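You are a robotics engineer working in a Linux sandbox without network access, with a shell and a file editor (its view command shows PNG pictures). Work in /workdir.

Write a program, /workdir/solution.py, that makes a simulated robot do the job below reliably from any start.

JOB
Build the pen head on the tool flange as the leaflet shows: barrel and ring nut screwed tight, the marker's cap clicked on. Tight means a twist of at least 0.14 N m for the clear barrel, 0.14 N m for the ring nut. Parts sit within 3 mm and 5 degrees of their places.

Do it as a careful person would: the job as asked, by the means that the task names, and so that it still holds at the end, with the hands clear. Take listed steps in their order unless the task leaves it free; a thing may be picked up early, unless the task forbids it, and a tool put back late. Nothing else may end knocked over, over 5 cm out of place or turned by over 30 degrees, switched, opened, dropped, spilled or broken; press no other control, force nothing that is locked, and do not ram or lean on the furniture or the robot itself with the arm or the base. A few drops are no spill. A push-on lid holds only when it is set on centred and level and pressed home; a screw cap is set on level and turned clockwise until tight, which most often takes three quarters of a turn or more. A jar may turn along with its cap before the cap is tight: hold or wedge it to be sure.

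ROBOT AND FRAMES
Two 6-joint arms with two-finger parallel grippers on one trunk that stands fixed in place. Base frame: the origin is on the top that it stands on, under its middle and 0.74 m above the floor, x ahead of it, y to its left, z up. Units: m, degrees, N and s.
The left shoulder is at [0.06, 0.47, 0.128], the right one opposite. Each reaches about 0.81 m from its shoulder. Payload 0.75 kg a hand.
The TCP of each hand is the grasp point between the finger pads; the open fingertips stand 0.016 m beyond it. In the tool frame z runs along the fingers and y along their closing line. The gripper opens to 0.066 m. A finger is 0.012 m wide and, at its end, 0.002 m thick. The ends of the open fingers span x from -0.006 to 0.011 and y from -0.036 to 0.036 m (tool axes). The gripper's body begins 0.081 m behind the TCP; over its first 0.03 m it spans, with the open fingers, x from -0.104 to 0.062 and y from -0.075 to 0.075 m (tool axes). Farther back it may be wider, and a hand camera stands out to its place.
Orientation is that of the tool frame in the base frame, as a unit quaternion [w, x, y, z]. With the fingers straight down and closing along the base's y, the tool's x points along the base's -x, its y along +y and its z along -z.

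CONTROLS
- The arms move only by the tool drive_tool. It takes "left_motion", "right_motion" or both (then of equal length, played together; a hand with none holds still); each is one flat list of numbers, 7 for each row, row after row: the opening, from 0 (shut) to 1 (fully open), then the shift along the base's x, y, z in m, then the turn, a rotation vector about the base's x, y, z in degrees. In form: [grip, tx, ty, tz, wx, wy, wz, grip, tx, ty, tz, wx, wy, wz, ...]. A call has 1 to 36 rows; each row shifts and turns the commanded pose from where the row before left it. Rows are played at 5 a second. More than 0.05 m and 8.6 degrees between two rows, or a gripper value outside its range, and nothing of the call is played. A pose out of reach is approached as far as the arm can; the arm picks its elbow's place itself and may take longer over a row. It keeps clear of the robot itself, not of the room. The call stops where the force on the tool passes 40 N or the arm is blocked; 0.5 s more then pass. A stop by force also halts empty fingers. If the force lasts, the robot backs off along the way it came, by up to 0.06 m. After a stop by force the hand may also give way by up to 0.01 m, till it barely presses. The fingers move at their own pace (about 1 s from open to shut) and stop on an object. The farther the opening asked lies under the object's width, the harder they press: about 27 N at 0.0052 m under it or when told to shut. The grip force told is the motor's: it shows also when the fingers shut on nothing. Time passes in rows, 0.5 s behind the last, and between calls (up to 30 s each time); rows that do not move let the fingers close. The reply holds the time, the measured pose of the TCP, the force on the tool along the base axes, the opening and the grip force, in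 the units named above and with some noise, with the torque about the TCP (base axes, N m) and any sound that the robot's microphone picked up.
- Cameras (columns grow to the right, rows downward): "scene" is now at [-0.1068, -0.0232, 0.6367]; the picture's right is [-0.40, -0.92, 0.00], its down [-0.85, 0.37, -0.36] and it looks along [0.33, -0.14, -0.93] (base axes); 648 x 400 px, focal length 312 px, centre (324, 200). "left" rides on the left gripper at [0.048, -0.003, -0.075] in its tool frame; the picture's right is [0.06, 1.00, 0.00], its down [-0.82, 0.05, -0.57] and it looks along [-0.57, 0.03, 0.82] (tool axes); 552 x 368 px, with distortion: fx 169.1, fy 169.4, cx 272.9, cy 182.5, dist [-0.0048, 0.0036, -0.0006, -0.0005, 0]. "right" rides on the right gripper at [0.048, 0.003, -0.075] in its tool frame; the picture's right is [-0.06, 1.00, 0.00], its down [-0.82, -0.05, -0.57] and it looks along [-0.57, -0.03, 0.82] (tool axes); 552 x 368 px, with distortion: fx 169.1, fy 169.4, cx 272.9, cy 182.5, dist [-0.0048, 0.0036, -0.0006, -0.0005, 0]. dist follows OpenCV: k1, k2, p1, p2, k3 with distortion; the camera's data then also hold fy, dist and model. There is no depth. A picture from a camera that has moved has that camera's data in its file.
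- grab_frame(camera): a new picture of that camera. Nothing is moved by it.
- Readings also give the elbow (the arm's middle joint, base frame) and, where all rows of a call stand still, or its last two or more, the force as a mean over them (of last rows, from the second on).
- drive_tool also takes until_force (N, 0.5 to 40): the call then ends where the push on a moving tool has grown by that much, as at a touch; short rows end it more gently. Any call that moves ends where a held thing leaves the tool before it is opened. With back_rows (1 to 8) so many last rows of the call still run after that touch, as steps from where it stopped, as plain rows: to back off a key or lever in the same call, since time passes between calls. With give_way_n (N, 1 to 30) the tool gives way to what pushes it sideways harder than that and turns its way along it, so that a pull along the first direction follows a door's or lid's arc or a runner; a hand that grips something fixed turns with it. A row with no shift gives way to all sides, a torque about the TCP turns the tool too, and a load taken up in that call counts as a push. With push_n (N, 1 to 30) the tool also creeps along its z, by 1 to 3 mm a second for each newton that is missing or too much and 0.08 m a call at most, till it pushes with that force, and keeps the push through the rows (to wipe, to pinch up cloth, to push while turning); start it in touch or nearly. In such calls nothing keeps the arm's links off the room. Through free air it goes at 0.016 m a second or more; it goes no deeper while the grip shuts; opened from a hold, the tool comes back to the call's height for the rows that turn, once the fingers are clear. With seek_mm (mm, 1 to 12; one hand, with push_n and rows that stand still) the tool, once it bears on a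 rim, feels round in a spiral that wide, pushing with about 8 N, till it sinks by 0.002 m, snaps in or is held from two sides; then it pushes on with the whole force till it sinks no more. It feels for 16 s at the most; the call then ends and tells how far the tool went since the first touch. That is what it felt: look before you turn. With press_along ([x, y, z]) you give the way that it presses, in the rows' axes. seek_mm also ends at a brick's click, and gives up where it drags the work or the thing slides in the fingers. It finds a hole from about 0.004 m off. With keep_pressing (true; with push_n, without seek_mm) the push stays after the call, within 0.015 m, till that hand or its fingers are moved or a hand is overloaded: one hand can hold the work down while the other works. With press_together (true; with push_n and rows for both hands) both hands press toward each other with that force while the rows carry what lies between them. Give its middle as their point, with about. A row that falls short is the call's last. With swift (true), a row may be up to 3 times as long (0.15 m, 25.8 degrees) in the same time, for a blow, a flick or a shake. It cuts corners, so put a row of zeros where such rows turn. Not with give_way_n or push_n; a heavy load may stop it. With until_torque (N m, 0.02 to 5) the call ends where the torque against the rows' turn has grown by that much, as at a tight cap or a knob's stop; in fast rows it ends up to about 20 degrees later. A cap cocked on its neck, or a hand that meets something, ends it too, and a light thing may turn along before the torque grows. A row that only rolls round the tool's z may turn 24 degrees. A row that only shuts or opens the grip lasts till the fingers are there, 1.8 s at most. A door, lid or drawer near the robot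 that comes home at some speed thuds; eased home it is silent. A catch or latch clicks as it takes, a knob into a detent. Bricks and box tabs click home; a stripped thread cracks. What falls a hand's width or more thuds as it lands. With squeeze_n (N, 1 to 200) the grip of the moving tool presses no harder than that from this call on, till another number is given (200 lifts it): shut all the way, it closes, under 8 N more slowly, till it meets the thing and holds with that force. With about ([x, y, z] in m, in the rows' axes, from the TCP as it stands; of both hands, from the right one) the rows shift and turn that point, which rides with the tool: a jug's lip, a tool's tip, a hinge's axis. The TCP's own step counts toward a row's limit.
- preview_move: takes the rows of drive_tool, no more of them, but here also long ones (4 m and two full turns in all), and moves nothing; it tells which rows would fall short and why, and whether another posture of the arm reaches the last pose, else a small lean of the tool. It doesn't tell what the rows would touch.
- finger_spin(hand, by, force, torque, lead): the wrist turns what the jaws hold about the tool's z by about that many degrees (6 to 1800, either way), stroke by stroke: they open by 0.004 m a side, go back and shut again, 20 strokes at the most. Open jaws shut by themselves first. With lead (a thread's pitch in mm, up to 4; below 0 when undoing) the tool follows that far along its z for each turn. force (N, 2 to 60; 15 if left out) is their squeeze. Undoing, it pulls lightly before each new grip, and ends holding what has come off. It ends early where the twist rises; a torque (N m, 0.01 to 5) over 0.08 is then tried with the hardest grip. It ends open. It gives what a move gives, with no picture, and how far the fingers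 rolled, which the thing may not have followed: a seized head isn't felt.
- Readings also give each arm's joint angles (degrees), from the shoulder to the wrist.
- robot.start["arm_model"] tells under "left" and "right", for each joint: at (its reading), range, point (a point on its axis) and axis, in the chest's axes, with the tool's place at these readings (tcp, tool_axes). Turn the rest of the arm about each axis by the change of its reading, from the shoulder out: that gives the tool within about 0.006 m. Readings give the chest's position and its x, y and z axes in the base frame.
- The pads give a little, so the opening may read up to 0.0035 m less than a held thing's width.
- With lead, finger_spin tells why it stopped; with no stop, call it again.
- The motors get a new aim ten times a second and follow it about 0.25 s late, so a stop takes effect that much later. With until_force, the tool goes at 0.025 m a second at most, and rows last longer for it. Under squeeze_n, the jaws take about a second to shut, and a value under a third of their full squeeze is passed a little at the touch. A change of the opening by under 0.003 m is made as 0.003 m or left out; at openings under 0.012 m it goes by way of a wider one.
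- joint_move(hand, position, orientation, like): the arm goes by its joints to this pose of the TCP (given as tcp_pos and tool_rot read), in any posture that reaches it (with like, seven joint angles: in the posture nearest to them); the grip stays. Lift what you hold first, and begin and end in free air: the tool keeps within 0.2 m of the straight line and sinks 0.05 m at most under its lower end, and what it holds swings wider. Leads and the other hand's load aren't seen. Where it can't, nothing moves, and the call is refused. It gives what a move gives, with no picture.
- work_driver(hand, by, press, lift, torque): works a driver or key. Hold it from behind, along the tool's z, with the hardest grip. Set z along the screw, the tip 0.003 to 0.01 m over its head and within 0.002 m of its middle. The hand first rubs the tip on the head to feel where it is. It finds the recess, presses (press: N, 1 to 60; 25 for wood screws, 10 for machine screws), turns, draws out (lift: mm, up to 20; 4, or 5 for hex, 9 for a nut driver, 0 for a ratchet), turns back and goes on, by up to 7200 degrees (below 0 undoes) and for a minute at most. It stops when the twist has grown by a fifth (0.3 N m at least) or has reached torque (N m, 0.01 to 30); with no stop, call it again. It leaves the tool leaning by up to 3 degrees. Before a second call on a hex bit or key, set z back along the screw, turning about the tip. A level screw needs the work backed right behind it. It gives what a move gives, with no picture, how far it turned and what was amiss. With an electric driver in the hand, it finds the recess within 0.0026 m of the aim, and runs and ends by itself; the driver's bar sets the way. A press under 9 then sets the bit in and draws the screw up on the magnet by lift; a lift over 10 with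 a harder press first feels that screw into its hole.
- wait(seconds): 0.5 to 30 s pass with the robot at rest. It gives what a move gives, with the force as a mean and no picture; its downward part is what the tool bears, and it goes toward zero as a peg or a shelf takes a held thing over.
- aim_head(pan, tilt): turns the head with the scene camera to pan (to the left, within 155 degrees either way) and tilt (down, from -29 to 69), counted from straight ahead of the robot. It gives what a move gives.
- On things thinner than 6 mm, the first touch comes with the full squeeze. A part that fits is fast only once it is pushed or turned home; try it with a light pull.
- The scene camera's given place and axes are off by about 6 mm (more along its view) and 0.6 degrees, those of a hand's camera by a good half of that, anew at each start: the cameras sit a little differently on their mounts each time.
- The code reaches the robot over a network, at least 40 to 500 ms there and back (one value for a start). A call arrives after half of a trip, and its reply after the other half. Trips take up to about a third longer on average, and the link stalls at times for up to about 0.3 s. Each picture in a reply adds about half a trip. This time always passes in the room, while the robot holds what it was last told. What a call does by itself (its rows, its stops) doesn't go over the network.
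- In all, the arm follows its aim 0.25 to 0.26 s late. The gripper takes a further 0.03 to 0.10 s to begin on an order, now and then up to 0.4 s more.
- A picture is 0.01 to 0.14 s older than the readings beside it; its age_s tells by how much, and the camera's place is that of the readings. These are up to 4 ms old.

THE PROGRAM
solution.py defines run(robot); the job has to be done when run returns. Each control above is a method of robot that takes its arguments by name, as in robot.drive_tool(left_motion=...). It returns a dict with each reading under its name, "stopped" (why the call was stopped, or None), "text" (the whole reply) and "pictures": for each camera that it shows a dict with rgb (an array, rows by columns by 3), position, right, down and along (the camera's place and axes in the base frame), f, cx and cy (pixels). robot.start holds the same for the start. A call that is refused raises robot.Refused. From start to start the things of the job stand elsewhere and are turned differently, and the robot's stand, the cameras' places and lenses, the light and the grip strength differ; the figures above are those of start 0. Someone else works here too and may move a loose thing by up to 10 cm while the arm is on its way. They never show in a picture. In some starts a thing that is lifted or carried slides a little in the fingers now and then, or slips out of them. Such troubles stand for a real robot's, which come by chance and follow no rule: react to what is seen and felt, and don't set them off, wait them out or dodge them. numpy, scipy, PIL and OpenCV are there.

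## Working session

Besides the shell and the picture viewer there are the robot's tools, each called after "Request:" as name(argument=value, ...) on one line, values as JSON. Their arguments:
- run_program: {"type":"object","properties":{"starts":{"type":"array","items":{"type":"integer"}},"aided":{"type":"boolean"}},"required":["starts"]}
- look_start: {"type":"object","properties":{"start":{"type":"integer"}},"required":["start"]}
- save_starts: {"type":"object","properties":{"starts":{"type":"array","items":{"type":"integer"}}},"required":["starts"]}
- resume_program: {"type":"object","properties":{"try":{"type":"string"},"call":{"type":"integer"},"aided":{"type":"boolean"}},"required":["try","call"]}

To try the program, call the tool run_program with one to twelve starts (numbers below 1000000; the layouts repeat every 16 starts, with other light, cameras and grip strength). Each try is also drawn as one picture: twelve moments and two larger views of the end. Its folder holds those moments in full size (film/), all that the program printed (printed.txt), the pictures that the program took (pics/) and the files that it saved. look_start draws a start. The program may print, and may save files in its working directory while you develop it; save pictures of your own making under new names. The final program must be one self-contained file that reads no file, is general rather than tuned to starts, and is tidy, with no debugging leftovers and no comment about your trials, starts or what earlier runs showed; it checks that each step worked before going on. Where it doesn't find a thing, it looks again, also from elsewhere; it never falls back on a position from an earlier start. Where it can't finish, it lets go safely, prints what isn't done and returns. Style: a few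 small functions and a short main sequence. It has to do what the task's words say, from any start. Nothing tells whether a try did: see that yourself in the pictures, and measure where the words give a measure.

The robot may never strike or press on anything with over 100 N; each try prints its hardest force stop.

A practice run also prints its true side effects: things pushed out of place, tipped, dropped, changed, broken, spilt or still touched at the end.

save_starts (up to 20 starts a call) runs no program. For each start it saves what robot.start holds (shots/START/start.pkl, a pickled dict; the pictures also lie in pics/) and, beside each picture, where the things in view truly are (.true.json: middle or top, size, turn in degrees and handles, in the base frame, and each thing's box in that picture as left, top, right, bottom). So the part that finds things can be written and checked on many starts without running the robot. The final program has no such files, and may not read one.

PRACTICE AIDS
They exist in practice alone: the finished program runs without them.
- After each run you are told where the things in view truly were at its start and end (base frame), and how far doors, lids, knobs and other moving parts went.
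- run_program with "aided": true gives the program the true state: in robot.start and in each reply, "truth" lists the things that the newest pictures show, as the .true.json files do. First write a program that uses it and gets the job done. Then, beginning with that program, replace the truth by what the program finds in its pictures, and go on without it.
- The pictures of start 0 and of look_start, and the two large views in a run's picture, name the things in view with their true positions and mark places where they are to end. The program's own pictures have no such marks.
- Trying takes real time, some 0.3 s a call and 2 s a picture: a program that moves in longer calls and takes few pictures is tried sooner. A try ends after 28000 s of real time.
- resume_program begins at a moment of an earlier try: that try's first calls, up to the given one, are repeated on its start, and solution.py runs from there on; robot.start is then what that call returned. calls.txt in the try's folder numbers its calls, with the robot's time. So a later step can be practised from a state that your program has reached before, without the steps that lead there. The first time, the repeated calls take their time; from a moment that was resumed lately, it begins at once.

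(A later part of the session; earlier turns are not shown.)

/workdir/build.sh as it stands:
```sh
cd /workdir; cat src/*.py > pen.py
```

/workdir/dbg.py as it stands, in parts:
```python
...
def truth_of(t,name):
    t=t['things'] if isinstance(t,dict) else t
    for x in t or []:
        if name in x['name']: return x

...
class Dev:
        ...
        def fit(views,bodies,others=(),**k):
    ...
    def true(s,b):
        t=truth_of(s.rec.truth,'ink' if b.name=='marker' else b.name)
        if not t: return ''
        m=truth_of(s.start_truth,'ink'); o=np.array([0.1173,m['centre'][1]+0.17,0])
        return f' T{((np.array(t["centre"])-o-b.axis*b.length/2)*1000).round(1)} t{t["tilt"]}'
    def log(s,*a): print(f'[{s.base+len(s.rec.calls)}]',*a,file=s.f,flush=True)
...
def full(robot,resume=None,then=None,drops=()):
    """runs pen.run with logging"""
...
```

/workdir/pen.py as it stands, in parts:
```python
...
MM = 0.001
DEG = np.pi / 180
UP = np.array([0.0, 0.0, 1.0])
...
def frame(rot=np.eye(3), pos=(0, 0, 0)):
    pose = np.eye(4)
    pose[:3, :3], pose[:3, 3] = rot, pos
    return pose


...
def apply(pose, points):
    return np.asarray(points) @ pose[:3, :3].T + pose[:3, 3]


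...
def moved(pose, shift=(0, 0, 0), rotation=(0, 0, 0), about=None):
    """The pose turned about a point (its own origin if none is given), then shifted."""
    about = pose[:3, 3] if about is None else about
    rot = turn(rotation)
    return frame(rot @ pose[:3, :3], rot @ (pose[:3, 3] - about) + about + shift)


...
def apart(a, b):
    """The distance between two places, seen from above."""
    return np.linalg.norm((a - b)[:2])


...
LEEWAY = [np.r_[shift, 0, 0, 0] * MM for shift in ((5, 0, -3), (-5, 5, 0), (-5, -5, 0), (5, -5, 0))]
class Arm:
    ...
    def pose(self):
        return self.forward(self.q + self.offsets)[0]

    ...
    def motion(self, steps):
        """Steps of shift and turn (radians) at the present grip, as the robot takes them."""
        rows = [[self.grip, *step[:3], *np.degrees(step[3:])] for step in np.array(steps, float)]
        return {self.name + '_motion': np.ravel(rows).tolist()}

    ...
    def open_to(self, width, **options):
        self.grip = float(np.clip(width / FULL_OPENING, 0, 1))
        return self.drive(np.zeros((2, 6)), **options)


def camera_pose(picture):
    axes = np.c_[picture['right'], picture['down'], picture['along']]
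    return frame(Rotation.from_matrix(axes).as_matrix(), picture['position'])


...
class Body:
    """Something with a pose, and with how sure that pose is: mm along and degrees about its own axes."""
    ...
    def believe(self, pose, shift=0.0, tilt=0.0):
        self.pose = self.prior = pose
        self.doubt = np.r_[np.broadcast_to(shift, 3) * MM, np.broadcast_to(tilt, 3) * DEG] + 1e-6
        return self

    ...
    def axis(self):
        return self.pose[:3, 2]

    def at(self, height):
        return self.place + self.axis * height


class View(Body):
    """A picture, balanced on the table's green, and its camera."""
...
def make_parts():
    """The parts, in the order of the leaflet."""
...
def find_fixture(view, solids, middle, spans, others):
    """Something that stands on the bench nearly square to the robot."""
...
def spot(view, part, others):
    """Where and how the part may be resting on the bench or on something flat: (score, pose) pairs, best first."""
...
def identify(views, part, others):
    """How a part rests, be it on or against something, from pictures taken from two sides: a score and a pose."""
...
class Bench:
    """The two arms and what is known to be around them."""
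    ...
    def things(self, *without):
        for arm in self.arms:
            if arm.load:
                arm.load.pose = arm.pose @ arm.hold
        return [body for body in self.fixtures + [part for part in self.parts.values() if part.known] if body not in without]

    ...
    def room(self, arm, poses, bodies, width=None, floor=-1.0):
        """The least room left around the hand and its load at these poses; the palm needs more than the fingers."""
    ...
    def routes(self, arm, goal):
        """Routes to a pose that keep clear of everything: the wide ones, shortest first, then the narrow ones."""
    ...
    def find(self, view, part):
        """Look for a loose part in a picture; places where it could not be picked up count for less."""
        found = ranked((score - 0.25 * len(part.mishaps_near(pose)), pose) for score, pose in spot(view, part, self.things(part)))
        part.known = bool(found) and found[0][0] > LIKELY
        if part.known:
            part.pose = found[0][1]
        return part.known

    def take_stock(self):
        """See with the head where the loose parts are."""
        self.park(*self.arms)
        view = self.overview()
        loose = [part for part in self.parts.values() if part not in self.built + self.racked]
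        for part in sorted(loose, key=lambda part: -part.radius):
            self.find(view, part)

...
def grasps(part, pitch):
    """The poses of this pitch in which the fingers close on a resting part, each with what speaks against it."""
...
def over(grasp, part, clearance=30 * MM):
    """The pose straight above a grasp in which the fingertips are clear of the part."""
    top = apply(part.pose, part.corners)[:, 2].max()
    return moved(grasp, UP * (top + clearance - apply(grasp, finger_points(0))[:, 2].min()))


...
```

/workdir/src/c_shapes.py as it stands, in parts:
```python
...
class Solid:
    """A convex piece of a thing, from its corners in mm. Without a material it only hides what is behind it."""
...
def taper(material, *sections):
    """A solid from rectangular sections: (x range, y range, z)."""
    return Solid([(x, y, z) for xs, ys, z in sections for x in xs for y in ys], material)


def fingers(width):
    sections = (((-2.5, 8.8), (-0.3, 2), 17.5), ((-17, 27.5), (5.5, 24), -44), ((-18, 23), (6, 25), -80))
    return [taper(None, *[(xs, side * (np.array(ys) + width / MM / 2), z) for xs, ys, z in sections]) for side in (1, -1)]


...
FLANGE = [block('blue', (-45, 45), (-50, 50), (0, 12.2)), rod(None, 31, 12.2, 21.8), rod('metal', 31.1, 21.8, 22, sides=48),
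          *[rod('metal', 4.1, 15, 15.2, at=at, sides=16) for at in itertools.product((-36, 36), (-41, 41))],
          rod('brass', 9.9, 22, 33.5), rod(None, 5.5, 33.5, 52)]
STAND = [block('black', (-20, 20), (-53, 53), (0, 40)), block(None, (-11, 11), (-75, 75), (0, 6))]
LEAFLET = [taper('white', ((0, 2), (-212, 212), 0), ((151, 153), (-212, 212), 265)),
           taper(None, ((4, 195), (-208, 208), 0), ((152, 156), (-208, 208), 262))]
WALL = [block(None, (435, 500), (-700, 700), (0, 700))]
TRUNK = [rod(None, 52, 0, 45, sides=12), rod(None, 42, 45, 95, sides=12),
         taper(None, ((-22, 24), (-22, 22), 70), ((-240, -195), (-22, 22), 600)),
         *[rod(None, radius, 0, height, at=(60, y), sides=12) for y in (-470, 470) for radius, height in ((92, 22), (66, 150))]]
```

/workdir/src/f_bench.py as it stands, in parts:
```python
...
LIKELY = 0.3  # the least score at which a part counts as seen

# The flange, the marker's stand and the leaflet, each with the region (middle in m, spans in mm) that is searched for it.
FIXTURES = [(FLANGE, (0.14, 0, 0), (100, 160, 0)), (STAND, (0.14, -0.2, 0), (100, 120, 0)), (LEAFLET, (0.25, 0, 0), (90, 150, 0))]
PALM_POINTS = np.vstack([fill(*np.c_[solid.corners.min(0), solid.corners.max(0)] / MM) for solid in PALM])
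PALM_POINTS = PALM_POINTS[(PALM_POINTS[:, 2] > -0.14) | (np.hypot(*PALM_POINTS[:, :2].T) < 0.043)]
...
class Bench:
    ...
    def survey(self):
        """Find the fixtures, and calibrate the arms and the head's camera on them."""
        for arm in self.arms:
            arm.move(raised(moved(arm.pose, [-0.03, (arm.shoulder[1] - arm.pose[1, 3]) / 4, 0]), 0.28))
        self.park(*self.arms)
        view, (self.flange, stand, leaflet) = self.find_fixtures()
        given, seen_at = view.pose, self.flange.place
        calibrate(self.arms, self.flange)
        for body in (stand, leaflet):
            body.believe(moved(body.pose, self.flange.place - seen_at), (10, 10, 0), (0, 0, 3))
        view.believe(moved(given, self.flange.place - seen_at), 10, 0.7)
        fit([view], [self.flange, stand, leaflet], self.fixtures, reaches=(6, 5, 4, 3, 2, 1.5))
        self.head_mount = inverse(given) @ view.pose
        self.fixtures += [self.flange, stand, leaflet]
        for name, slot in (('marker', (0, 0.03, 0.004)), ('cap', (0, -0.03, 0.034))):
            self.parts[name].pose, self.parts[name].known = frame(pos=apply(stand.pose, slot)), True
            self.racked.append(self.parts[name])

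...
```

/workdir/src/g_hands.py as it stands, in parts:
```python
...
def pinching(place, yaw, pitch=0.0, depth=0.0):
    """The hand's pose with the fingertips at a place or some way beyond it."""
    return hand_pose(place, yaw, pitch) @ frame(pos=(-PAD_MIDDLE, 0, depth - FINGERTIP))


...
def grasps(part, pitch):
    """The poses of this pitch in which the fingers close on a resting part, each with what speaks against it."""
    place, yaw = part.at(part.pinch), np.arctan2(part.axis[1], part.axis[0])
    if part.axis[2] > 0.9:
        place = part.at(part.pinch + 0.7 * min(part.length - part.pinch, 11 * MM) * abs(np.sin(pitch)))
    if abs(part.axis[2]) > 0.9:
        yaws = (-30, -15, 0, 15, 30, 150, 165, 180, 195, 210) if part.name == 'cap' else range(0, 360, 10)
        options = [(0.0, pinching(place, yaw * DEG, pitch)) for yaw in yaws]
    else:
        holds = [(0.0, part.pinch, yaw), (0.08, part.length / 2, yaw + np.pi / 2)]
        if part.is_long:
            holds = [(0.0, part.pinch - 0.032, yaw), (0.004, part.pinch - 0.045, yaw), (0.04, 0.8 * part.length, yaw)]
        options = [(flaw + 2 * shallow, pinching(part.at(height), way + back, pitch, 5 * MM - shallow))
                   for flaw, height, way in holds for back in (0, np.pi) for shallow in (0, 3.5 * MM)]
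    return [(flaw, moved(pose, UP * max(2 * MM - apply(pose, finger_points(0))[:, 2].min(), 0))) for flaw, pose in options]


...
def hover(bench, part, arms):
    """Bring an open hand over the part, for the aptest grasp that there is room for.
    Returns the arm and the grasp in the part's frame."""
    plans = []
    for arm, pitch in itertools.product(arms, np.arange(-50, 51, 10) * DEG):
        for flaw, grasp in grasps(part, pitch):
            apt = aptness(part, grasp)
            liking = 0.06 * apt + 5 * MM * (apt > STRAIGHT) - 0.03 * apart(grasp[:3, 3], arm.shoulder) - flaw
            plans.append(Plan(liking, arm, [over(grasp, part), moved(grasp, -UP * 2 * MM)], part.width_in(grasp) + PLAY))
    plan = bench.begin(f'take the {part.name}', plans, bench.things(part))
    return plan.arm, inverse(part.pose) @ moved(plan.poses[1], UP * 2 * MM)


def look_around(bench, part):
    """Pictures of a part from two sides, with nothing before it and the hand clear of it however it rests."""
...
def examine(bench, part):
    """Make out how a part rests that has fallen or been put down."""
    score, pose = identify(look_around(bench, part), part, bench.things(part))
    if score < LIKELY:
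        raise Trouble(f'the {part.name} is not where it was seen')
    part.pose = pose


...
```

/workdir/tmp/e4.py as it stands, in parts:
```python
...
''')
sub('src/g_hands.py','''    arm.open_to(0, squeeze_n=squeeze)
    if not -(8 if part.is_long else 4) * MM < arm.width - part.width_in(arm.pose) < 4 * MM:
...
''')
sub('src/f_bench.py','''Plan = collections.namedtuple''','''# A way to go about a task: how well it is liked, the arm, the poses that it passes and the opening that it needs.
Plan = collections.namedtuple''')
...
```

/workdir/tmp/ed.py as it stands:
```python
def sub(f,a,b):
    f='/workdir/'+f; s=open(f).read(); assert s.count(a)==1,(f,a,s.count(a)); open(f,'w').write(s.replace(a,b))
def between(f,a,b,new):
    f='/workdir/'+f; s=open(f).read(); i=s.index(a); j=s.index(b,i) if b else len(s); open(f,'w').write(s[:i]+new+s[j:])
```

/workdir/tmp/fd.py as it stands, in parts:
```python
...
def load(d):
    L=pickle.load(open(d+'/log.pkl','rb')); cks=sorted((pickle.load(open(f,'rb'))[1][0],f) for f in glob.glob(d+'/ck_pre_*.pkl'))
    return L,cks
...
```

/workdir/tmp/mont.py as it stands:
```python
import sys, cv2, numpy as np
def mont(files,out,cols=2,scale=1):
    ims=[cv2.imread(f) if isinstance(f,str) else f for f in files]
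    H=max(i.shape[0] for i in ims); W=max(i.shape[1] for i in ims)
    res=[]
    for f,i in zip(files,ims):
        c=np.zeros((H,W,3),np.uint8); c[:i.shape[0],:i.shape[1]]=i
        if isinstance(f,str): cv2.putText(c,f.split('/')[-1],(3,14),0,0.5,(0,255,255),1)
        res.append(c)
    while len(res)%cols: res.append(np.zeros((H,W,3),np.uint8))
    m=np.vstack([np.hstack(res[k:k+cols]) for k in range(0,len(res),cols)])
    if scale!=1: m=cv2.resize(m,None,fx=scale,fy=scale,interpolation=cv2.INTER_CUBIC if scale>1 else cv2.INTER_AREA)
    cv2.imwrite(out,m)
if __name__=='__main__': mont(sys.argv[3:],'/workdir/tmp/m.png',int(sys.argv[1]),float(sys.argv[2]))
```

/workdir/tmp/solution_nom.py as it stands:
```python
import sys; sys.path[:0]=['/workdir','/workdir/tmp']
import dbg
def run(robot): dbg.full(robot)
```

```bash
cd /workdir && cat > solution.py <<'E'
import sys,os; sys.path[:0]=['/workdir','/workdir/tmp']
import dbg, pen, re, numpy as np
from pen import *
def then(d,b):
    part=b.parts['nut']; b.take_stock(); part.pose=frame(pos=b.flange.place+[-0.0093,-0.331,0]); arm=b.arms[1]; arm.open_to(0.054)
    why={}
    for pitch in np.arange(-60,61,10):
        row=''
        for (flaw,g),yaw in zip(grasps(part,pitch*DEG),range(0,360,10)):
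            poses=[over(g,part),moved(g,-UP*2*MM)]
            if not all(map(arm.can,poses)): row+='.'; continue
            if b.room(arm,poses,b.things(part),0.054)<-2*MM: row+='r'; continue
            rs=list(itertools.islice(b.routes(arm,poses[0]),3))
            if not rs: row+='n'; continue
            steps=arm.steps([*rs[0],poses[1]],0.2,30*DEG)[:32]; t=arm.robot.preview_move(**arm.motion(steps+LEEWAY))['text']
            if 'fall short' in t: row+='x'; why[pitch,yaw]=(len(steps),t[:420])
            else: row+='O'
        d.log(f'{pitch:4d}',row)
    for k in list(why)[::max(1,len(why)//7)]: d.log(k,why[k])
def run(robot): dbg.full(robot, resume=('049_start601','pre_nut'), then=then)
E
grep -n 'MARK pre_nut' runs/049_start601/out.txt; sed -n 537,542p runs/049_start601/calls.txt
```

```text
271:[539] MARK pre_nut
280:[702] MARK pre_nut_702
537 903.7 s drive_tool
538 907.4 s drive_tool
539 909.0 s drive_tool
540 909.5 s grab_frame
541 913.5 s drive_tool
542 914.0 s preview_move
```

Request:
resume_program(try="049_start601", call=539, aided=true)

```text
start 601: the program ran to its end; ended at 966 s after 64 calls; force stops 0; side effects: none; picture: runs/051_start601/film.png
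truly, at the start (base frame, m): long spring middle [0.135, 0.184, 0.012], turned -130.0 degrees; brass plunger middle [0.088, 0.107, 0.012], turned 111.0 degrees; purple ink marker middle [0.147, -0.2, 0.068], turned -90.0 degrees; guide bush middle [0.158, 0.081, 0.008], turned 36.0 degrees; clear barrel middle [0.088, -0.15, 0.017], turned -65.0 degrees; ring nut middle [0.108, -0.358, 0.01], turned 6.0 degrees; purple marker cap middle [0.148, -0.26, 0.057], turned -90.0 degrees
truly, at the end (base frame, m): brass plunger middle [0.118, -0.03, 0.068], turned 164.0 degrees; purple ink marker middle [0.117, -0.03, 0.126], turned -129.0 degrees; guide bush middle [0.117, -0.03, 0.122], turned 75.0 degrees; clear barrel middle [0.117, -0.03, 0.072], turned 9.0 degrees; ring nut middle [0.108, -0.358, 0.01], turned 6.0 degrees; purple marker cap middle [0.148, -0.26, 0.057], turned -90.0 degrees; leaflet middle [0.348, -0.01, 0.133], turned -89.0 degrees
```

```bash
cd /workdir && cp old/solution_048.py solution.py; cut -c1-520 runs/051_start601/out.txt; python - <<'E'
import pickle,numpy as np
s=pickle.load(open('/workdir/shots/1000/start.pkl','rb')); m=s['arm_model']['right']
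for k in ('at','range','point','axis'): print(k,m[k])
E
```

```text
[540]     find nut [  -8.2 -334.     0.1] ax[0. 0.] T[  -9.3 -328.    -0.1] t0
[541]  -60 rrr.......rrrrrrrrrrrrrrrrrrrrrrrrrr
[541]  -50 rrr........rrrrrrrrrrrrrrrrrrrrrrrrr
[548]  -40 rr.........rrrrrxxxxrrrrrrrrrrrxxxrr
[557]  -30 rr.........rrrrrrxxxrxxrrrrOxrrxxrrr
[569]  -20 rrr.......rrrrrrrrxxxxxxrrOxxxxxrrrr
[579]  -10 rrrrrr..rrrrrrrrrrrrxxxxxxxxxxrrrrrr
[581]    0 rrrrrr..rrrrrrrrrrrrrxrrrrrrxrrrrrrr
[581]   10 rrrrr....rrrrrrrrrrrrrrrrrrrrrrrrrrr
[584]   20 xxrrr.....rrxrrrrrrrrr......rrrrrrrr
[591]   30 xxrx.......xrxxrrrrrr........rrrrrrx
[598]   40 xxr.........rxxxrrrr.........rrrrrxx
[603]   50 xx.............xrrrrr........rrrrrxx
[603]   60 ....................................
[603] (np.int64(-40), 160) (4, "right hand would fall short: row 3, 4, 5, 6, 7, 8 (row 3: the arm would meet the robot's body; short by 0.029 m and 11.0 degrees; no clear posture reaches the last pose from here)")
[603] (np.int64(-30), 180) (3, "right hand would fall short: row 2, 3, 4, 5, 6, 7 (row 2: the arm would meet the robot's body; short by 0.029 m and 7.0 degrees; no clear posture reaches the last pose from here)")
[603] (np.int64(-20), 190) (3, "right hand would fall short: row 2, 3, 4, 5, 6, 7 (row 2: the arm would meet the robot's body; short by 0.03 m and 5.0 degrees; no clear posture reaches the last pose from here)")
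[603] (np.int64(-20), 300) (4, "right hand would fall short: row 3, 4, 5, 6, 7, 8 (row 3: the arm would meet the robot's body; short by 0.026 m and 10.0 degrees; no clear posture reaches the last pose from here)")
[603] (np.int64(-10), 260) (3, "right hand would fall short: row 3, 4, 5, 6, 7 (row 3: the arm would meet the robot's body; short by 0.017 m and 0.0 degrees; no clear posture reaches the last pose from here; it does with the tool turned by [-15.0, 3.0, 0.0] degrees about the base axes)")
[603] (np.int64(20), 120) (5, "right hand would fall short: row 4, 5, 6, 7, 8, 9 (row 4: the arm would meet the robot's body; short by 0.025 m and 11.0 degrees; no clear posture reaches the last pose from here)")
[603] (np.int64(40), 0) (9, "right hand would fall short: row 8, 9, 10, 11, 12, 13 (row 8: the arm would meet the robot's body; short by 0.025 m and 0.0 degrees; no clear posture reaches the last pose from here)")
[603] (np.int64(50), 10) (7, "right hand would fall short: row 6, 7, 8, 9, 10, 11 (row 6: the arm would meet the robot's body; short by 0.021 m and 16.0 degrees; no clear posture reaches the last pose from here)")
[603] END real 50s cpu 30s
at [18.94, -18.74, 0.0, 90.61, 0.09, 109.15, 18.88]
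range [[-175.0, 175.0], [-104.0, 70.0], [0.0, 0.0], [2.0, 178.0], [-175.0, 175.0], [-105.0, 126.0], [-175.0, 175.0]]
point [[0.06, -0.47, -0.048], [0.06, -0.47, 0.0], [0.06, -0.47, 0.0], [0.0222, -0.483, 0.3033], [0.202, -0.4213, 0.3655], [0.2918, -0.3904, 0.3966], [0.29, -0.3909, 0.2919]]
axis [[0.0, 0.0, 1.0], [-0.3246, 0.9459, 0.0], [0.0, 0.0, 0.0], [-0.3246, 0.9459, 0.0], [0.8989, 0.3085, 0.3112], [-0.3251, 0.9457, 0.0016], [-0.0172, -0.0043, -0.9998]]
```

```bash
cd /workdir && python - <<'E'
import sys; sys.path.insert(0,'tmp')
from ed import *
sub('src/g_hands.py',"""        options = [(0.0, pinching(place, yaw * DEG, pitch)) for yaw in yaws]
""","""        depths = [(0.0, 7 * MM), (0.02, 1.5 * MM)] if abs(pitch) > 17 * DEG else [(0.0, 0.0)]
        options = [(flaw, pinching(place, yaw * DEG, pitch, depth)) for yaw in yaws for flaw, depth in depths]
""")
sub('src/g_hands.py','''"""The poses of this pitch in which the fingers close on a resting part, each with what speaks against it."""''',
'''"""The poses of this pitch in which the fingers close on a resting part, each with what speaks against it.
    Leaning fingers reach past its axis where they can, or they might squeeze it out."""''')
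sub('src/g_hands.py',"np.arange(-50, 51, 10) * DEG):","np.arange(-50, 51, 5) * DEG):")
sub('src/g_hands.py',"""    score, pose = identify(look_around(bench, part), part, bench.things(part))
    if score < LIKELY:
""","""    score, pose = identify(look_around(bench, part), part, bench.things(part))
    if score < LIKELY * (2 if part.colour == 'white' else 1):  # any patch of light is white
""")
sub('src/c_shapes.py',"""def fingers(width):""","""def placed(solids, at):
    return [Solid(solid.corners / MM + at, solid.material) for solid in solids]


def fingers(width):""")
sub('src/c_shapes.py',"""LEAFLET = [taper('white'""","""SLOTS = {'marker': (0, 30, 4), 'cap': (0, -30, 34)}  # where the stand holds its parts
LEAFLET = [taper('white'""")
sub('src/f_bench.py',"""# The flange, the marker's stand and the leaflet, each with the region (middle in m, spans in mm) that is searched for it.
FIXTURES = [(FLANGE, (0.14, 0, 0), (100, 160, 0)), (STAND, (0.14, -0.2, 0), (100, 120, 0)), (LEAFLET, (0.25, 0, 0), (90, 150, 0))]
""","""# The flange, the stand with its parts and the leaflet, each with the region (middle in m, spans in mm) searched for it.
FULL_STAND = sum((placed(part.solids, SLOTS[part.name]) for part in make_parts() if part.name in SLOTS), STAND)
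FIXTURES = [(FLANGE, (0.14, 0, 0), (100, 160, 0)), (FULL_STAND, (0.14, -0.2, 0), (100, 120, 0)),
            (LEAFLET, (0.25, 0, 0), (90, 150, 0))]
""")
sub('src/f_bench.py',"""        self.fixtures += [self.flange, stand, leaflet]
        for name, slot in (('marker', (0, 0.03, 0.004)), ('cap', (0, -0.03, 0.034))):
            self.parts[name].pose, self.parts[name].known = frame(pos=apply(stand.pose, slot)), True
""","""        self.fixtures += [self.flange, Body(STAND, stand.pose), leaflet]
        for name, slot in SLOTS.items():
            self.parts[name].pose, self.parts[name].known = frame(pos=apply(stand.pose, np.array(slot) * MM)), True
""")
E
sh build.sh
cat > tmp/fx.py <<'E'
import sys; sys.path[:0]=['/workdir']
from dbg import *
import json, multiprocessing as mp
def load(src):
    if src.startswith('shots'):
        s=pickle.load(open(src+'/start.pkl','rb')); T=json.load(open(src+'/pics/000_scene.true.json')); return s['pictures']['scene'],T
    L=pickle.load(open(src+'/log.pkl','rb')); p=next(p for p in L['pics'] if p['cam']=='scene'); return p['pic'],L['start_truth']
def one(src):
    try: pic,T=load(src)
    except Exception as e: return None
    m=truth_of(T,'ink'); c=truth_of(T,'cap')
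    if not (m and c): return None
    v=View(pic,camera_pose(pic)); fx=[Body(TRUNK+WALL,frame())]; fl=find_fixture(v,*FIXTURES[0],fx)
    F=np.array([0.1173,m['centre'][1]+0.17,0]); out=[src,np.round((fl.place-F)[:2]*1000),round(fl.support,2)]
    for solids in (STAND,FULL_STAND):
        st=find_fixture(v,solids,*FIXTURES[1][1:],[fl]+fx)
        e=(st.place-fl.place-((np.array(m['centre'])+c['centre'])/2-F))[:2]*1000
        out+=[e.round(1),round(np.degrees(np.arctan2(st.pose[1,0],st.pose[0,0])),1),round(st.support,2)]
    lf=find_fixture(v,*FIXTURES[2],[fl,st]+fx); out.append(round(lf.support,2))
    return out
if __name__=='__main__':
    srcs=sum((sorted(glob.glob(a)) for a in sys.argv[1:]),[])
    R=[r for r in mp.Pool(4).map(one,srcs) if r]
    print(len(R))
    for k,n in ((3,'old'),(6,'full')):
        E=np.array([r[k] for r in R]); print(n,'mean',E.mean(0),'median abs',np.median(np.abs(E),0),'max',np.abs(E).max(0),'support',np.percentile([r[k+2] for r in R],[0,5,50]),'yaw',np.percentile(np.abs([r[k+1] for r in R]),[50,95,100]))
    for r in R:
        if np.abs(r[3]).max()>5 or np.abs(r[6]).max()>5 or r[2]<0.6 or r[-1]<0.7 or np.abs(r[1]).max()>25: print(*r)
E
nproc; time python tmp/fx.py 'shots/*' 'runs/04[2-9]*'
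```

```text
2
99
old mean [0.04 1.37] median abs [0.9 1.9] max [ 3.  24.7] support [0.4  0.56 0.62] yaw [0.3  1.13 3.  ]
full mean [-0.7   0.46] median abs [1.1 1.8] max [4.2 6.7] support [0.62 0.68 0.77] yaw [0.5  1.51 2.2 ]
shots/0 [-7. 10.] 0.98 [0.2 3.3] 0.2 0.63 [-0.3  2.5] -0.2 0.74 0.5
shots/10 [3. 6.] 0.96 [1.3 2.3] 0.5 0.63 [0.5 1.5] 1.1 0.86 0.62
shots/100 [-1.  3.] 0.98 [1.6 1. ] 0.3 0.59 [0.2 0.7] 0.5 0.89 0.66
shots/1001 [ 1. -5.] 0.99 [0.1 1.7] 3.0 0.56 [-0.9  2.3] 1.5 0.68 0.49
shots/1002 [-2.  9.] 0.97 [ 0.7 -0. ] 0.0 0.58 [ 0.2 -1.9] 0.6 0.69 0.59
shots/1004 [ 2. 11.] 0.92 [ 0.4 -5.4] -0.1 0.74 [ 0.5 -5.1] -0.5 0.84 0.63
shots/1005 [-2. -5.] 0.98 [-0.7  1.9] -0.3 0.61 [-1.1  1.1] 0.1 0.76 0.51
shots/1006 [ 4. 10.] 0.97 [-0.5  5.2] -0.1 0.64 [-1.9  3.9] 2.2 0.62 0.44
shots/1008 [ 7. -3.] 0.99 [0.6 0.7] -0.1 0.61 [-0.5  0.6] 1.0 0.76 0.66
shots/1009 [-5. -3.] 0.94 [0.3 4.8] 0.1 0.67 [-0.9  4.3] 0.6 0.75 0.44
shots/101 [-4.  6.] 0.95 [-1.   4.1] -0.2 0.62 [-1.2  3.1] -0.3 0.72 0.46
shots/1010 [-1.  8.] 0.98 [-1.   2.9] -0.7 0.61 [-1.6  2.5] 0.5 0.79 0.46
shots/1011 [-2. -1.] 0.97 [-0.5  2.1] -0.3 0.64 [-2.4  1.6] 1.3 0.76 0.66
shots/1012 [-13.   1.] 1.0 [1.9 2.4] 0.6 0.61 [1.6 1.9] 0.3 0.78 0.47
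shots/1013 [-7. -2.] 0.96 [-0.4  2.9] -0.1 0.64 [-1.1  2.5] -0.4 0.76 0.57
shots/1014 [2. 9.] 0.89 [-0.4  3.3] -0.6 0.64 [-1.2  2.2] 0.5 0.82 0.5
shots/1017 [3. 6.] 0.98 [-3.   1.8] 1.1 0.71 [-4.2  1.5] 0.6 0.79 0.67
shots/1018 [ 2. -1.] 0.99 [-1.9  2.4] -0.4 0.65 [-2.3  1.9] -0.3 0.79 0.45
shots/102 [-2.  4.] 0.98 [0.4 3.3] -0.3 0.61 [-1.1  2.9] 1.1 0.71 0.69
shots/104 [  0. -10.] 0.99 [-0.8  1.4] -0.4 0.63 [-1.2  0.8] -0.7 0.78 0.58
shots/106 [-1.  4.] 0.91 [-0.4  4.4] 0.2 0.6 [-1.1  3.2] 1.1 0.7 0.43
shots/108 [8. 2.] 0.94 [0.2 3.5] 0.0 0.6 [-2.3  4.2] 1.6 0.71 0.43
shots/111 [10. 13.] 0.99 [1.4 3.3] 0.3 0.64 [-1.1  2.9] 2.2 0.68 0.54
shots/112 [-8.  3.] 0.94 [1.3 3.8] 0.1 0.66 [0.6 3.1] 0.8 0.83 0.46
shots/114 [2. 4.] 0.99 [0.4 2.2] 0.3 0.59 [-0.4  1.2] 0.2 0.78 0.53
shots/14 [-2.  1.] 0.95 [-1.   4.8] 0.4 0.61 [-1.8  3.8] 1.0 0.7 0.45
shots/15 [ 8. -2.] 0.97 [-0.8  1.7] -0.8 0.61 [-1.4  0.8] 0.2 0.8 0.66
shots/2 [-1. 10.] 0.93 [-1.6  2.4] -0.7 0.61 [-3.2  1.9] 1.4 0.67 0.53
shots/26 [-4. -1.] 0.9 [-0.2  4.6] 0.1 0.61 [-0.7  4.1] 0.5 0.69 0.56
shots/3 [10. -2.] 0.95 [2.1 3.5] 0.6 0.62 [-1.4  3.7] 1.4 0.7 0.47
shots/4 [-5.  2.] 0.97 [0.8 3. ] 0.2 0.59 [0.5 2.3] 0.4 0.79 0.39
shots/42 [-12.  -6.] 0.99 [0.4 1.3] -0.1 0.63 [-0.1  1.1] -0.6 0.8 0.48
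shots/58 [-2. -5.] 0.94 [-0.9  2.7] -0.1 0.62 [-1.7  1.9] -0.5 0.79 0.48
shots/6 [-8.  2.] 0.75 [ 2.3 -3.2] 0.4 0.74 [ 2.5 -6.7] -0.0 0.79 0.61
shots/7 [-1. -1.] 0.97 [-1.9  1.6] -0.5 0.62 [-3.8  1.1] -0.5 0.87 0.66
shots/74 [15. -0.] 0.95 [ 1.5 -1.3] -0.7 0.65 [ 0.9 -1.7] 0.0 0.86 0.63
shots/8 [10. -6.] 0.99 [-2.1  1.5] -0.5 0.74 [-3.3  0.5] -0.6 0.87 0.69
runs/042_start216 [6. 4.] 0.95 [-1.4  3.1] -0.8 0.67 [-3.5  2.6] 1.3 0.74 0.58
runs/042_start217 [-8.  5.] 0.98 [-1.3  1.7] -0.1 0.62 [-1.5  1.2] -0.2 0.76 0.47
runs/042_start218 [ 5. -1.] 0.97 [1.5 1.7] 0.3 0.63 [0.9 1.3] 0.2 0.77 0.6
runs/042_start221 [-2.  1.] 0.96 [ 1.8 -4.9] 0.0 0.74 [ 2. -5.] -0.1 0.84 0.66
runs/042_start222 [ 8. -2.] 1.0 [0.6 3.1] 0.1 0.63 [-0.7  2.5] 0.8 0.78 0.45
runs/044_start221 [-2.  1.] 0.85 [ 2.3 -4.7] 0.0 0.74 [ 2.4 -4.8] -0.0 0.84 0.67
runs/045_start224 [ 2. -6.] 0.97 [2.3 2. ] 0.5 0.58 [1.6 1.3] 1.1 0.77 0.58
runs/045_start228 [11.  4.] 0.97 [2.4 4.1] 0.7 0.57 [0.3 4.6] 1.3 0.62 0.46
runs/045_start229 [ 7. 13.] 0.96 [1.3 2.1] 0.3 0.6 [0.8 0.5] 0.6 0.72 0.65
runs/045_start230 [ 4. 10.] 0.97 [-1.7  1.3] -0.6 0.6 [-2.9 -0.1] 0.2 0.83 0.69
runs/046_start413 [ 3. -1.] 0.98 [-0.1  1.4] 0.0 0.57 [-0.5  0.4] 0.3 0.78 0.66
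runs/046_start414 [ 4. -3.] 0.99 [-2.7  2.5] -0.8 0.6 [-4.1  1.9] 0.4 0.76 0.48
runs/046_start416 [ 5. -2.] 0.99 [-1.5  2.3] -0.5 0.6 [-2.3  1.9] -0.1 0.73 0.46
runs/046_start418 [1. 1.] 0.99 [-2.1  2.6] -0.7 0.63 [-2.8  1.5] -0.1 0.76 0.44
runs/046_start420 [-2.  5.] 0.96 [-0.9  4.2] -0.3 0.64 [-1.7  3. ] 1.0 0.68 0.41
runs/046_start422 [-1.  0.] 0.98 [0.5 4.6] 0.5 0.64 [-0.4  3.9] 1.7 0.73 0.44
runs/047_start416 [ 5. -2.] 0.98 [-1.5  2.3] -0.6 0.6 [-2.4  2. ] 0.1 0.74 0.46
runs/047_start500 [7. 6.] 0.92 [1.2 4.7] 0.4 0.62 [0.5 3.5] 1.7 0.64 0.46
runs/047_start503 [1. 4.] 0.97 [-0.8  1.7] -0.4 0.62 [-1.5  1.3] 0.2 0.77 0.46
runs/049_start601 [ -2. -14.] 1.0 [ 0.9 -1.1] 0.7 0.66 [ 1.2 -0.6] -0.8 0.73 0.64
runs/049_start603 [-4.  2.] 0.97 [1.8 2.7] 0.3 0.59 [1.1 2.5] 0.6 0.76 0.46
runs/049_start606 [12.  4.] 0.99 [-0.5 24.7] -1.1 0.4 [-2.7  1.4] 0.4 0.62 0.66
real	2m5.585s
user	3m47.807s
sys	0m8.061s
```

```bash
cd /workdir && cat > tmp/fp.py <<'E'
import sys; sys.path[:0]=['/workdir']
from dbg import *
import json, multiprocessing as mp
def one(src):
    s=pickle.load(open(src+'/start.pkl','rb')); T=json.load(open(src+'/pics/000_scene.true.json')); pic=s['pictures']['scene']
    m=truth_of(T,'ink')
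    b=Bench.__new__(Bench); b.arms=[]; b.parts={p.name:p for p in make_parts()}; b.fixtures=[Body(TRUNK+WALL,frame())]; b.built=[]; b.racked=[]
    v=View(pic,camera_pose(pic)); found=[]
    for f in FIXTURES: found.append(find_fixture(v,*f,found+b.fixtures))
    fl,st,lf=found; first=[round(x.support,2) for x in found]; F=np.array([0.1173,m['centre'][1]+0.17,0]); sh=F-fl.place; fl.believe(frame(pos=F))
    for x in (st,lf): x.believe(moved(x.pose,sh),(10,10,0),(0,0,3))
    v.believe(moved(v.pose,sh),10,0.7); fit([v],[fl,st,lf],b.fixtures,reaches=(6,5,4,3,2,1.5))
    b.fixtures+=[fl,Body(STAND,st.pose),lf]; b.flange=fl; out=[]
    if min(first)<0.38 or min(x.support for x in found)<0.6: out.append(f'{src} fixtures {first} {[round(x.support,2) for x in found]}')
    for n,slot in SLOTS.items():
        p=b.parts[n]; p.pose=frame(pos=apply(st.pose,np.array(slot)*MM)); p.known=True; b.racked.append(p)
        e=apart(p.place,np.array(truth_of(T,'ink' if n=='marker' else n)['centre']))*1000
        if e>5: out.append(f'{src} {n} rack off {e:.1f}')
    for p in sorted([p for p in b.parts.values() if p not in b.racked],key=lambda p:-p.radius):
        t=truth_of(T,p.name); c=spot(v,p,b.things(p)); ok=b.find(v,p)
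        if not t: continue
        e=np.linalg.norm(p.at(p.length/2)-t['centre'])*1000; bad=not ok or e>9 or (p.name in('bush','nut','plunger') and p.axis[2]<0.9)
        if bad: out.append(f'{src} {p.name} {"found" if ok else "NOT FOUND"} e{e:.0f} z{p.axis[2]:.1f} at {t["centre"]} '+' '.join(f'{s:.2f}@{apart(apply(q,UP*p.length/2),np.array(t["centre"]))*1000:.0f}' for s,q in c[:3]))
    return out
if __name__=='__main__':
    srcs=sum((sorted(glob.glob(a)) for a in sys.argv[1:]),[]); print(len(srcs))
    for r in mp.Pool(2).map(one,srcs):
        for l in r: print(l)
E
echo ok
```

```text
ok
```

Request:
save_starts(starts=[1020,1021,1022,1023,1024,1025,1026,1027,1028,1029,1030,1031,1032,1033,1034,1035,1036,1037,1038,1039])

```text
shots/1020: start.pkl, pics/000_scene.true.json, pics/000_right.true.json, pics/000_left.true.json
shots/1021: start.pkl, pics/000_scene.true.json, pics/000_right.true.json, pics/000_left.true.json
shots/1022: start.pkl, pics/000_scene.true.json, pics/000_right.true.json, pics/000_left.true.json
shots/1023: start.pkl, pics/000_scene.true.json, pics/000_right.true.json, pics/000_left.true.json
shots/1024: start.pkl, pics/000_scene.true.json, pics/000_right.true.json, pics/000_left.true.json
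shots/1025: start.pkl, pics/000_scene.true.json, pics/000_right.true.json, pics/000_left.true.json
shots/1026: start.pkl, pics/000_scene.true.json, pics/000_right.true.json, pics/000_left.true.json
shots/1027: start.pkl, pics/000_scene.true.json, pics/000_right.true.json, pics/000_left.true.json
shots/1028: start.pkl, pics/000_scene.true.json, pics/000_right.true.json, pics/000_left.true.json
shots/1029: start.pkl, pics/000_scene.true.json, pics/000_right.true.json, pics/000_left.true.json
shots/1030: start.pkl, pics/000_scene.true.json, pics/000_right.true.json, pics/000_left.true.json
shots/1031: start.pkl, pics/000_scene.true.json, pics/000_right.true.json, pics/000_left.true.json
shots/1032: start.pkl, pics/000_scene.true.json, pics/000_right.true.json, pics/000_left.true.json
shots/1033: start.pkl, pics/000_scene.true.json, pics/000_right.true.json, pics/000_left.true.json
shots/1034: start.pkl, pics/000_scene.true.json, pics/000_right.true.json, pics/000_left.true.json
shots/1035: start.pkl, pics/000_scene.true.json, pics/000_right.true.json, pics/000_left.true.json
shots/1036: start.pkl, pics/000_scene.true.json, pics/000_right.true.json, pics/000_left.true.json
shots/1037: start.pkl, pics/000_scene.true.json, pics/000_right.true.json, pics/000_left.true.json
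shots/1038: start.pkl, pics/000_scene.true.json, pics/000_right.true.json, pics/000_left.true.json
shots/1039: start.pkl, pics/000_scene.true.json, pics/000_right.true.json, pics/000_left.true.json
```

Request:
save_starts(starts=[1040,1041,1042,1043,1044,1045,1046,1047,1048,1049,1050,1051,1052,1053,1054,1055,1056,1057,1058,1059])

```text
shots/1040: start.pkl, pics/000_scene.true.json, pics/000_right.true.json, pics/000_left.true.json
shots/1041: start.pkl, pics/000_scene.true.json, pics/000_right.true.json, pics/000_left.true.json
shots/1042: start.pkl, pics/000_scene.true.json, pics/000_right.true.json, pics/000_left.true.json
shots/1043: start.pkl, pics/000_scene.true.json, pics/000_right.true.json, pics/000_left.true.json
shots/1044: start.pkl, pics/000_scene.true.json, pics/000_right.true.json, pics/000_left.true.json
shots/1045: start.pkl, pics/000_scene.true.json, pics/000_right.true.json, pics/000_left.true.json
shots/1046: start.pkl, pics/000_scene.true.json, pics/000_right.true.json, pics/000_left.true.json
shots/1047: start.pkl, pics/000_scene.true.json, pics/000_right.true.json, pics/000_left.true.json
shots/1048: start.pkl, pics/000_scene.true.json, pics/000_right.true.json, pics/000_left.true.json
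shots/1049: start.pkl, pics/000_scene.true.json, pics/000_right.true.json, pics/000_left.true.json
shots/1050: start.pkl, pics/000_scene.true.json, pics/000_right.true.json, pics/000_left.true.json
shots/1051: start.pkl, pics/000_scene.true.json, pics/000_right.true.json, pics/000_left.true.json
shots/1052: start.pkl, pics/000_scene.true.json, pics/000_right.true.json, pics/000_left.true.json
shots/1053: start.pkl, pics/000_scene.true.json, pics/000_right.true.json, pics/000_left.true.json
shots/1054: start.pkl, pics/000_scene.true.json, pics/000_right.true.json, pics/000_left.true.json
shots/1055: start.pkl, pics/000_scene.true.json, pics/000_right.true.json, pics/000_left.true.json
shots/1056: start.pkl, pics/000_scene.true.json, pics/000_right.true.json, pics/000_left.true.json
shots/1057: start.pkl, pics/000_scene.true.json, pics/000_right.true.json, pics/000_left.true.json
shots/1058: start.pkl, pics/000_scene.true.json, pics/000_right.true.json, pics/000_left.true.json
shots/1059: start.pkl, pics/000_scene.true.json, pics/000_right.true.json, pics/000_left.true.json
```

Request:
save_starts(starts=[1060,1061,1062,1063,1064,1065,1066,1067,1068,1069,1070,1071,1072,1073,1074,1075,1076,1077,1078,1079])

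```text
shots/1060: start.pkl, pics/000_scene.true.json, pics/000_right.true.json, pics/000_left.true.json
shots/1061: start.pkl, pics/000_scene.true.json, pics/000_right.true.json, pics/000_left.true.json
shots/1062: start.pkl, pics/000_scene.true.json, pics/000_right.true.json, pics/000_left.true.json
shots/1063: start.pkl, pics/000_scene.true.json, pics/000_right.true.json, pics/000_left.true.json
shots/1064: start.pkl, pics/000_scene.true.json, pics/000_right.true.json, pics/000_left.true.json
shots/1065: start.pkl, pics/000_scene.true.json, pics/000_right.true.json, pics/000_left.true.json
shots/1066: start.pkl, pics/000_scene.true.json, pics/000_right.true.json, pics/000_left.true.json
shots/1067: start.pkl, pics/000_scene.true.json, pics/000_right.true.json, pics/000_left.true.json
shots/1068: start.pkl, pics/000_scene.true.json, pics/000_right.true.json, pics/000_left.true.json
shots/1069: start.pkl, pics/000_scene.true.json, pics/000_right.true.json, pics/000_left.true.json
shots/1070: start.pkl, pics/000_scene.true.json, pics/000_right.true.json, pics/000_left.true.json
shots/1071: start.pkl, pics/000_scene.true.json, pics/000_right.true.json, pics/000_left.true.json
shots/1072: start.pkl, pics/000_scene.true.json, pics/000_right.true.json, pics/000_left.true.json
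shots/1073: start.pkl, pics/000_scene.true.json, pics/000_right.true.json, pics/000_left.true.json
shots/1074: start.pkl, pics/000_scene.true.json, pics/000_right.true.json, pics/000_left.true.json
shots/1075: start.pkl, pics/000_scene.true.json, pics/000_right.true.json, pics/000_left.true.json
shots/1076: start.pkl, pics/000_scene.true.json, pics/000_right.true.json, pics/000_left.true.json
shots/1077: start.pkl, pics/000_scene.true.json, pics/000_right.true.json, pics/000_left.true.json
shots/1078: start.pkl, pics/000_scene.true.json, pics/000_right.true.json, pics/000_left.true.json
shots/1079: start.pkl, pics/000_scene.true.json, pics/000_right.true.json, pics/000_left.true.json
```

```bash
cd /workdir && export OMP_NUM_THREADS=1 OPENBLAS_NUM_THREADS=1 && time python tmp/fp.py 'shots/10??'
```

```text
80
Still running in the background as job /tmp/bash_jobs.1000/c0a8b7434f0d (pid 11410).
```

```bash
cat /tmp/bash_jobs.1000/c0a8b7434f0d/stdout /tmp/bash_jobs.1000/c0a8b7434f0d/stderr | cut -c1-170
```

```text
80
shots/1000 bush found e9 z0.4 at [0.189, -0.186, 0.008] 1.20@7 0.62@131 0.22@351
shots/1002 bush found e8 z0.4 at [0.205, 0.042, 0.008] 1.55@6 0.65@230 0.49@283
shots/1005 bush found e9 z0.4 at [0.264, -0.279, 0.008] 1.47@8 0.59@509 0.54@82
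shots/1007 bush found e7 z0.4 at [0.103, -0.133, 0.008] 1.54@5 0.63@181 0.61@149
shots/1008 plunger found e3 z-1.0 at [-0.004, 0.174, 0.012] 0.80@3
shots/1014 bush found e8 z0.4 at [0.013, -0.188, 0.008] 1.49@6 0.63@476 0.38@299
shots/1016 bush found e7 z0.0 at [0.189, -0.186, 0.008] 0.99@3 0.47@144 0.25@337
shots/1017 bush found e8 z0.4 at [0.158, 0.081, 0.008] 1.53@5 0.86@369 0.63@321
shots/1018 plunger found e4 z0.0 at [0.081, -0.203, 0.012] 1.09@3
shots/1021 plunger found e3 z-1.0 at [0.014, 0.115, 0.012] 0.72@3
shots/1030 plunger found e6 z0.0 at [-0.056, 0.161, 0.012] 0.87@5
shots/1032 bush found e7 z0.0 at [0.189, -0.186, 0.008] 0.81@3 0.30@56 0.28@335
shots/1034 bush found e7 z0.4 at [0.205, 0.042, 0.008] 1.51@4 0.68@237 0.66@332
shots/1036 bush found e7 z0.4 at [0.066, -0.181, 0.008] 1.51@5 0.77@156 0.65@152
shots/1037 bush found e9 z0.4 at [0.264, -0.279, 0.008] 1.48@7 0.62@502 0.53@69
shots/1042 bush found e7 z0.4 at [0.068, -0.232, 0.008] 1.54@5 0.61@130 0.41@558
shots/1044 bush found e8 z0.4 at [0.062, -0.274, 0.008] 1.50@6 0.59@141 0.51@138
shots/1045 bush found e8 z0.4 at [0.198, -0.008, 0.008] 1.53@6 0.53@284 0.53@234
shots/1046 plunger found e2 z-1.0 at [-0.056, 0.161, 0.012] 0.83@2 0.31@267
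shots/1048 bush found e7 z0.0 at [0.189, -0.186, 0.008] 1.01@3 0.60@58 0.52@138
shots/1048 plunger found e3 z0.0 at [-0.033, 0.165, 0.012] 0.82@3
shots/1053 bush found e8 z0.4 at [0.264, -0.279, 0.008] 1.48@6 0.67@82 0.58@70
shots/1060 bush found e9 z0.4 at [0.062, -0.274, 0.008] 1.47@7 0.66@148 0.61@116
shots/1062 plunger found e5 z0.0 at [-0.056, 0.161, 0.012] 0.93@5 0.66@264
shots/1063 bush found e7 z0.4 at [0.164, 0.051, 0.008] 1.53@5 0.54@344 0.52@292
shots/1064 bush found e8 z0.4 at [0.189, -0.186, 0.008] 1.27@6 0.46@130 0.29@321
shots/1069 bush found e9 z0.4 at [0.264, -0.279, 0.008] 1.47@7 0.51@510 0.50@81
shots/1069 plunger found e3 z-1.0 at [0.014, 0.115, 0.012] 0.83@3
shots/1077 bush found e7 z0.4 at [0.198, -0.008, 0.008] 1.54@5 0.68@284 0.60@115
shots/1078 plunger found e5 z0.0 at [-0.056, 0.161, 0.012] 0.88@5
shots/1079 plunger found e5 z0.0 at [-0.045, -0.203, 0.012] 0.97@5 0.24@101

real	9m44.344s
user	18m48.027s
sys	0m6.958s
```

```bash
cd /workdir && cat tmp/solution_dev.py; cp tmp/solution_nom.py solution.py
```

```text
import sys; sys.path[:0]=['/workdir','/workdir/tmp']
import dbg
def run(robot): dbg.full(robot, drops='spring plunger barrel marker bush nut cap'.split())
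```

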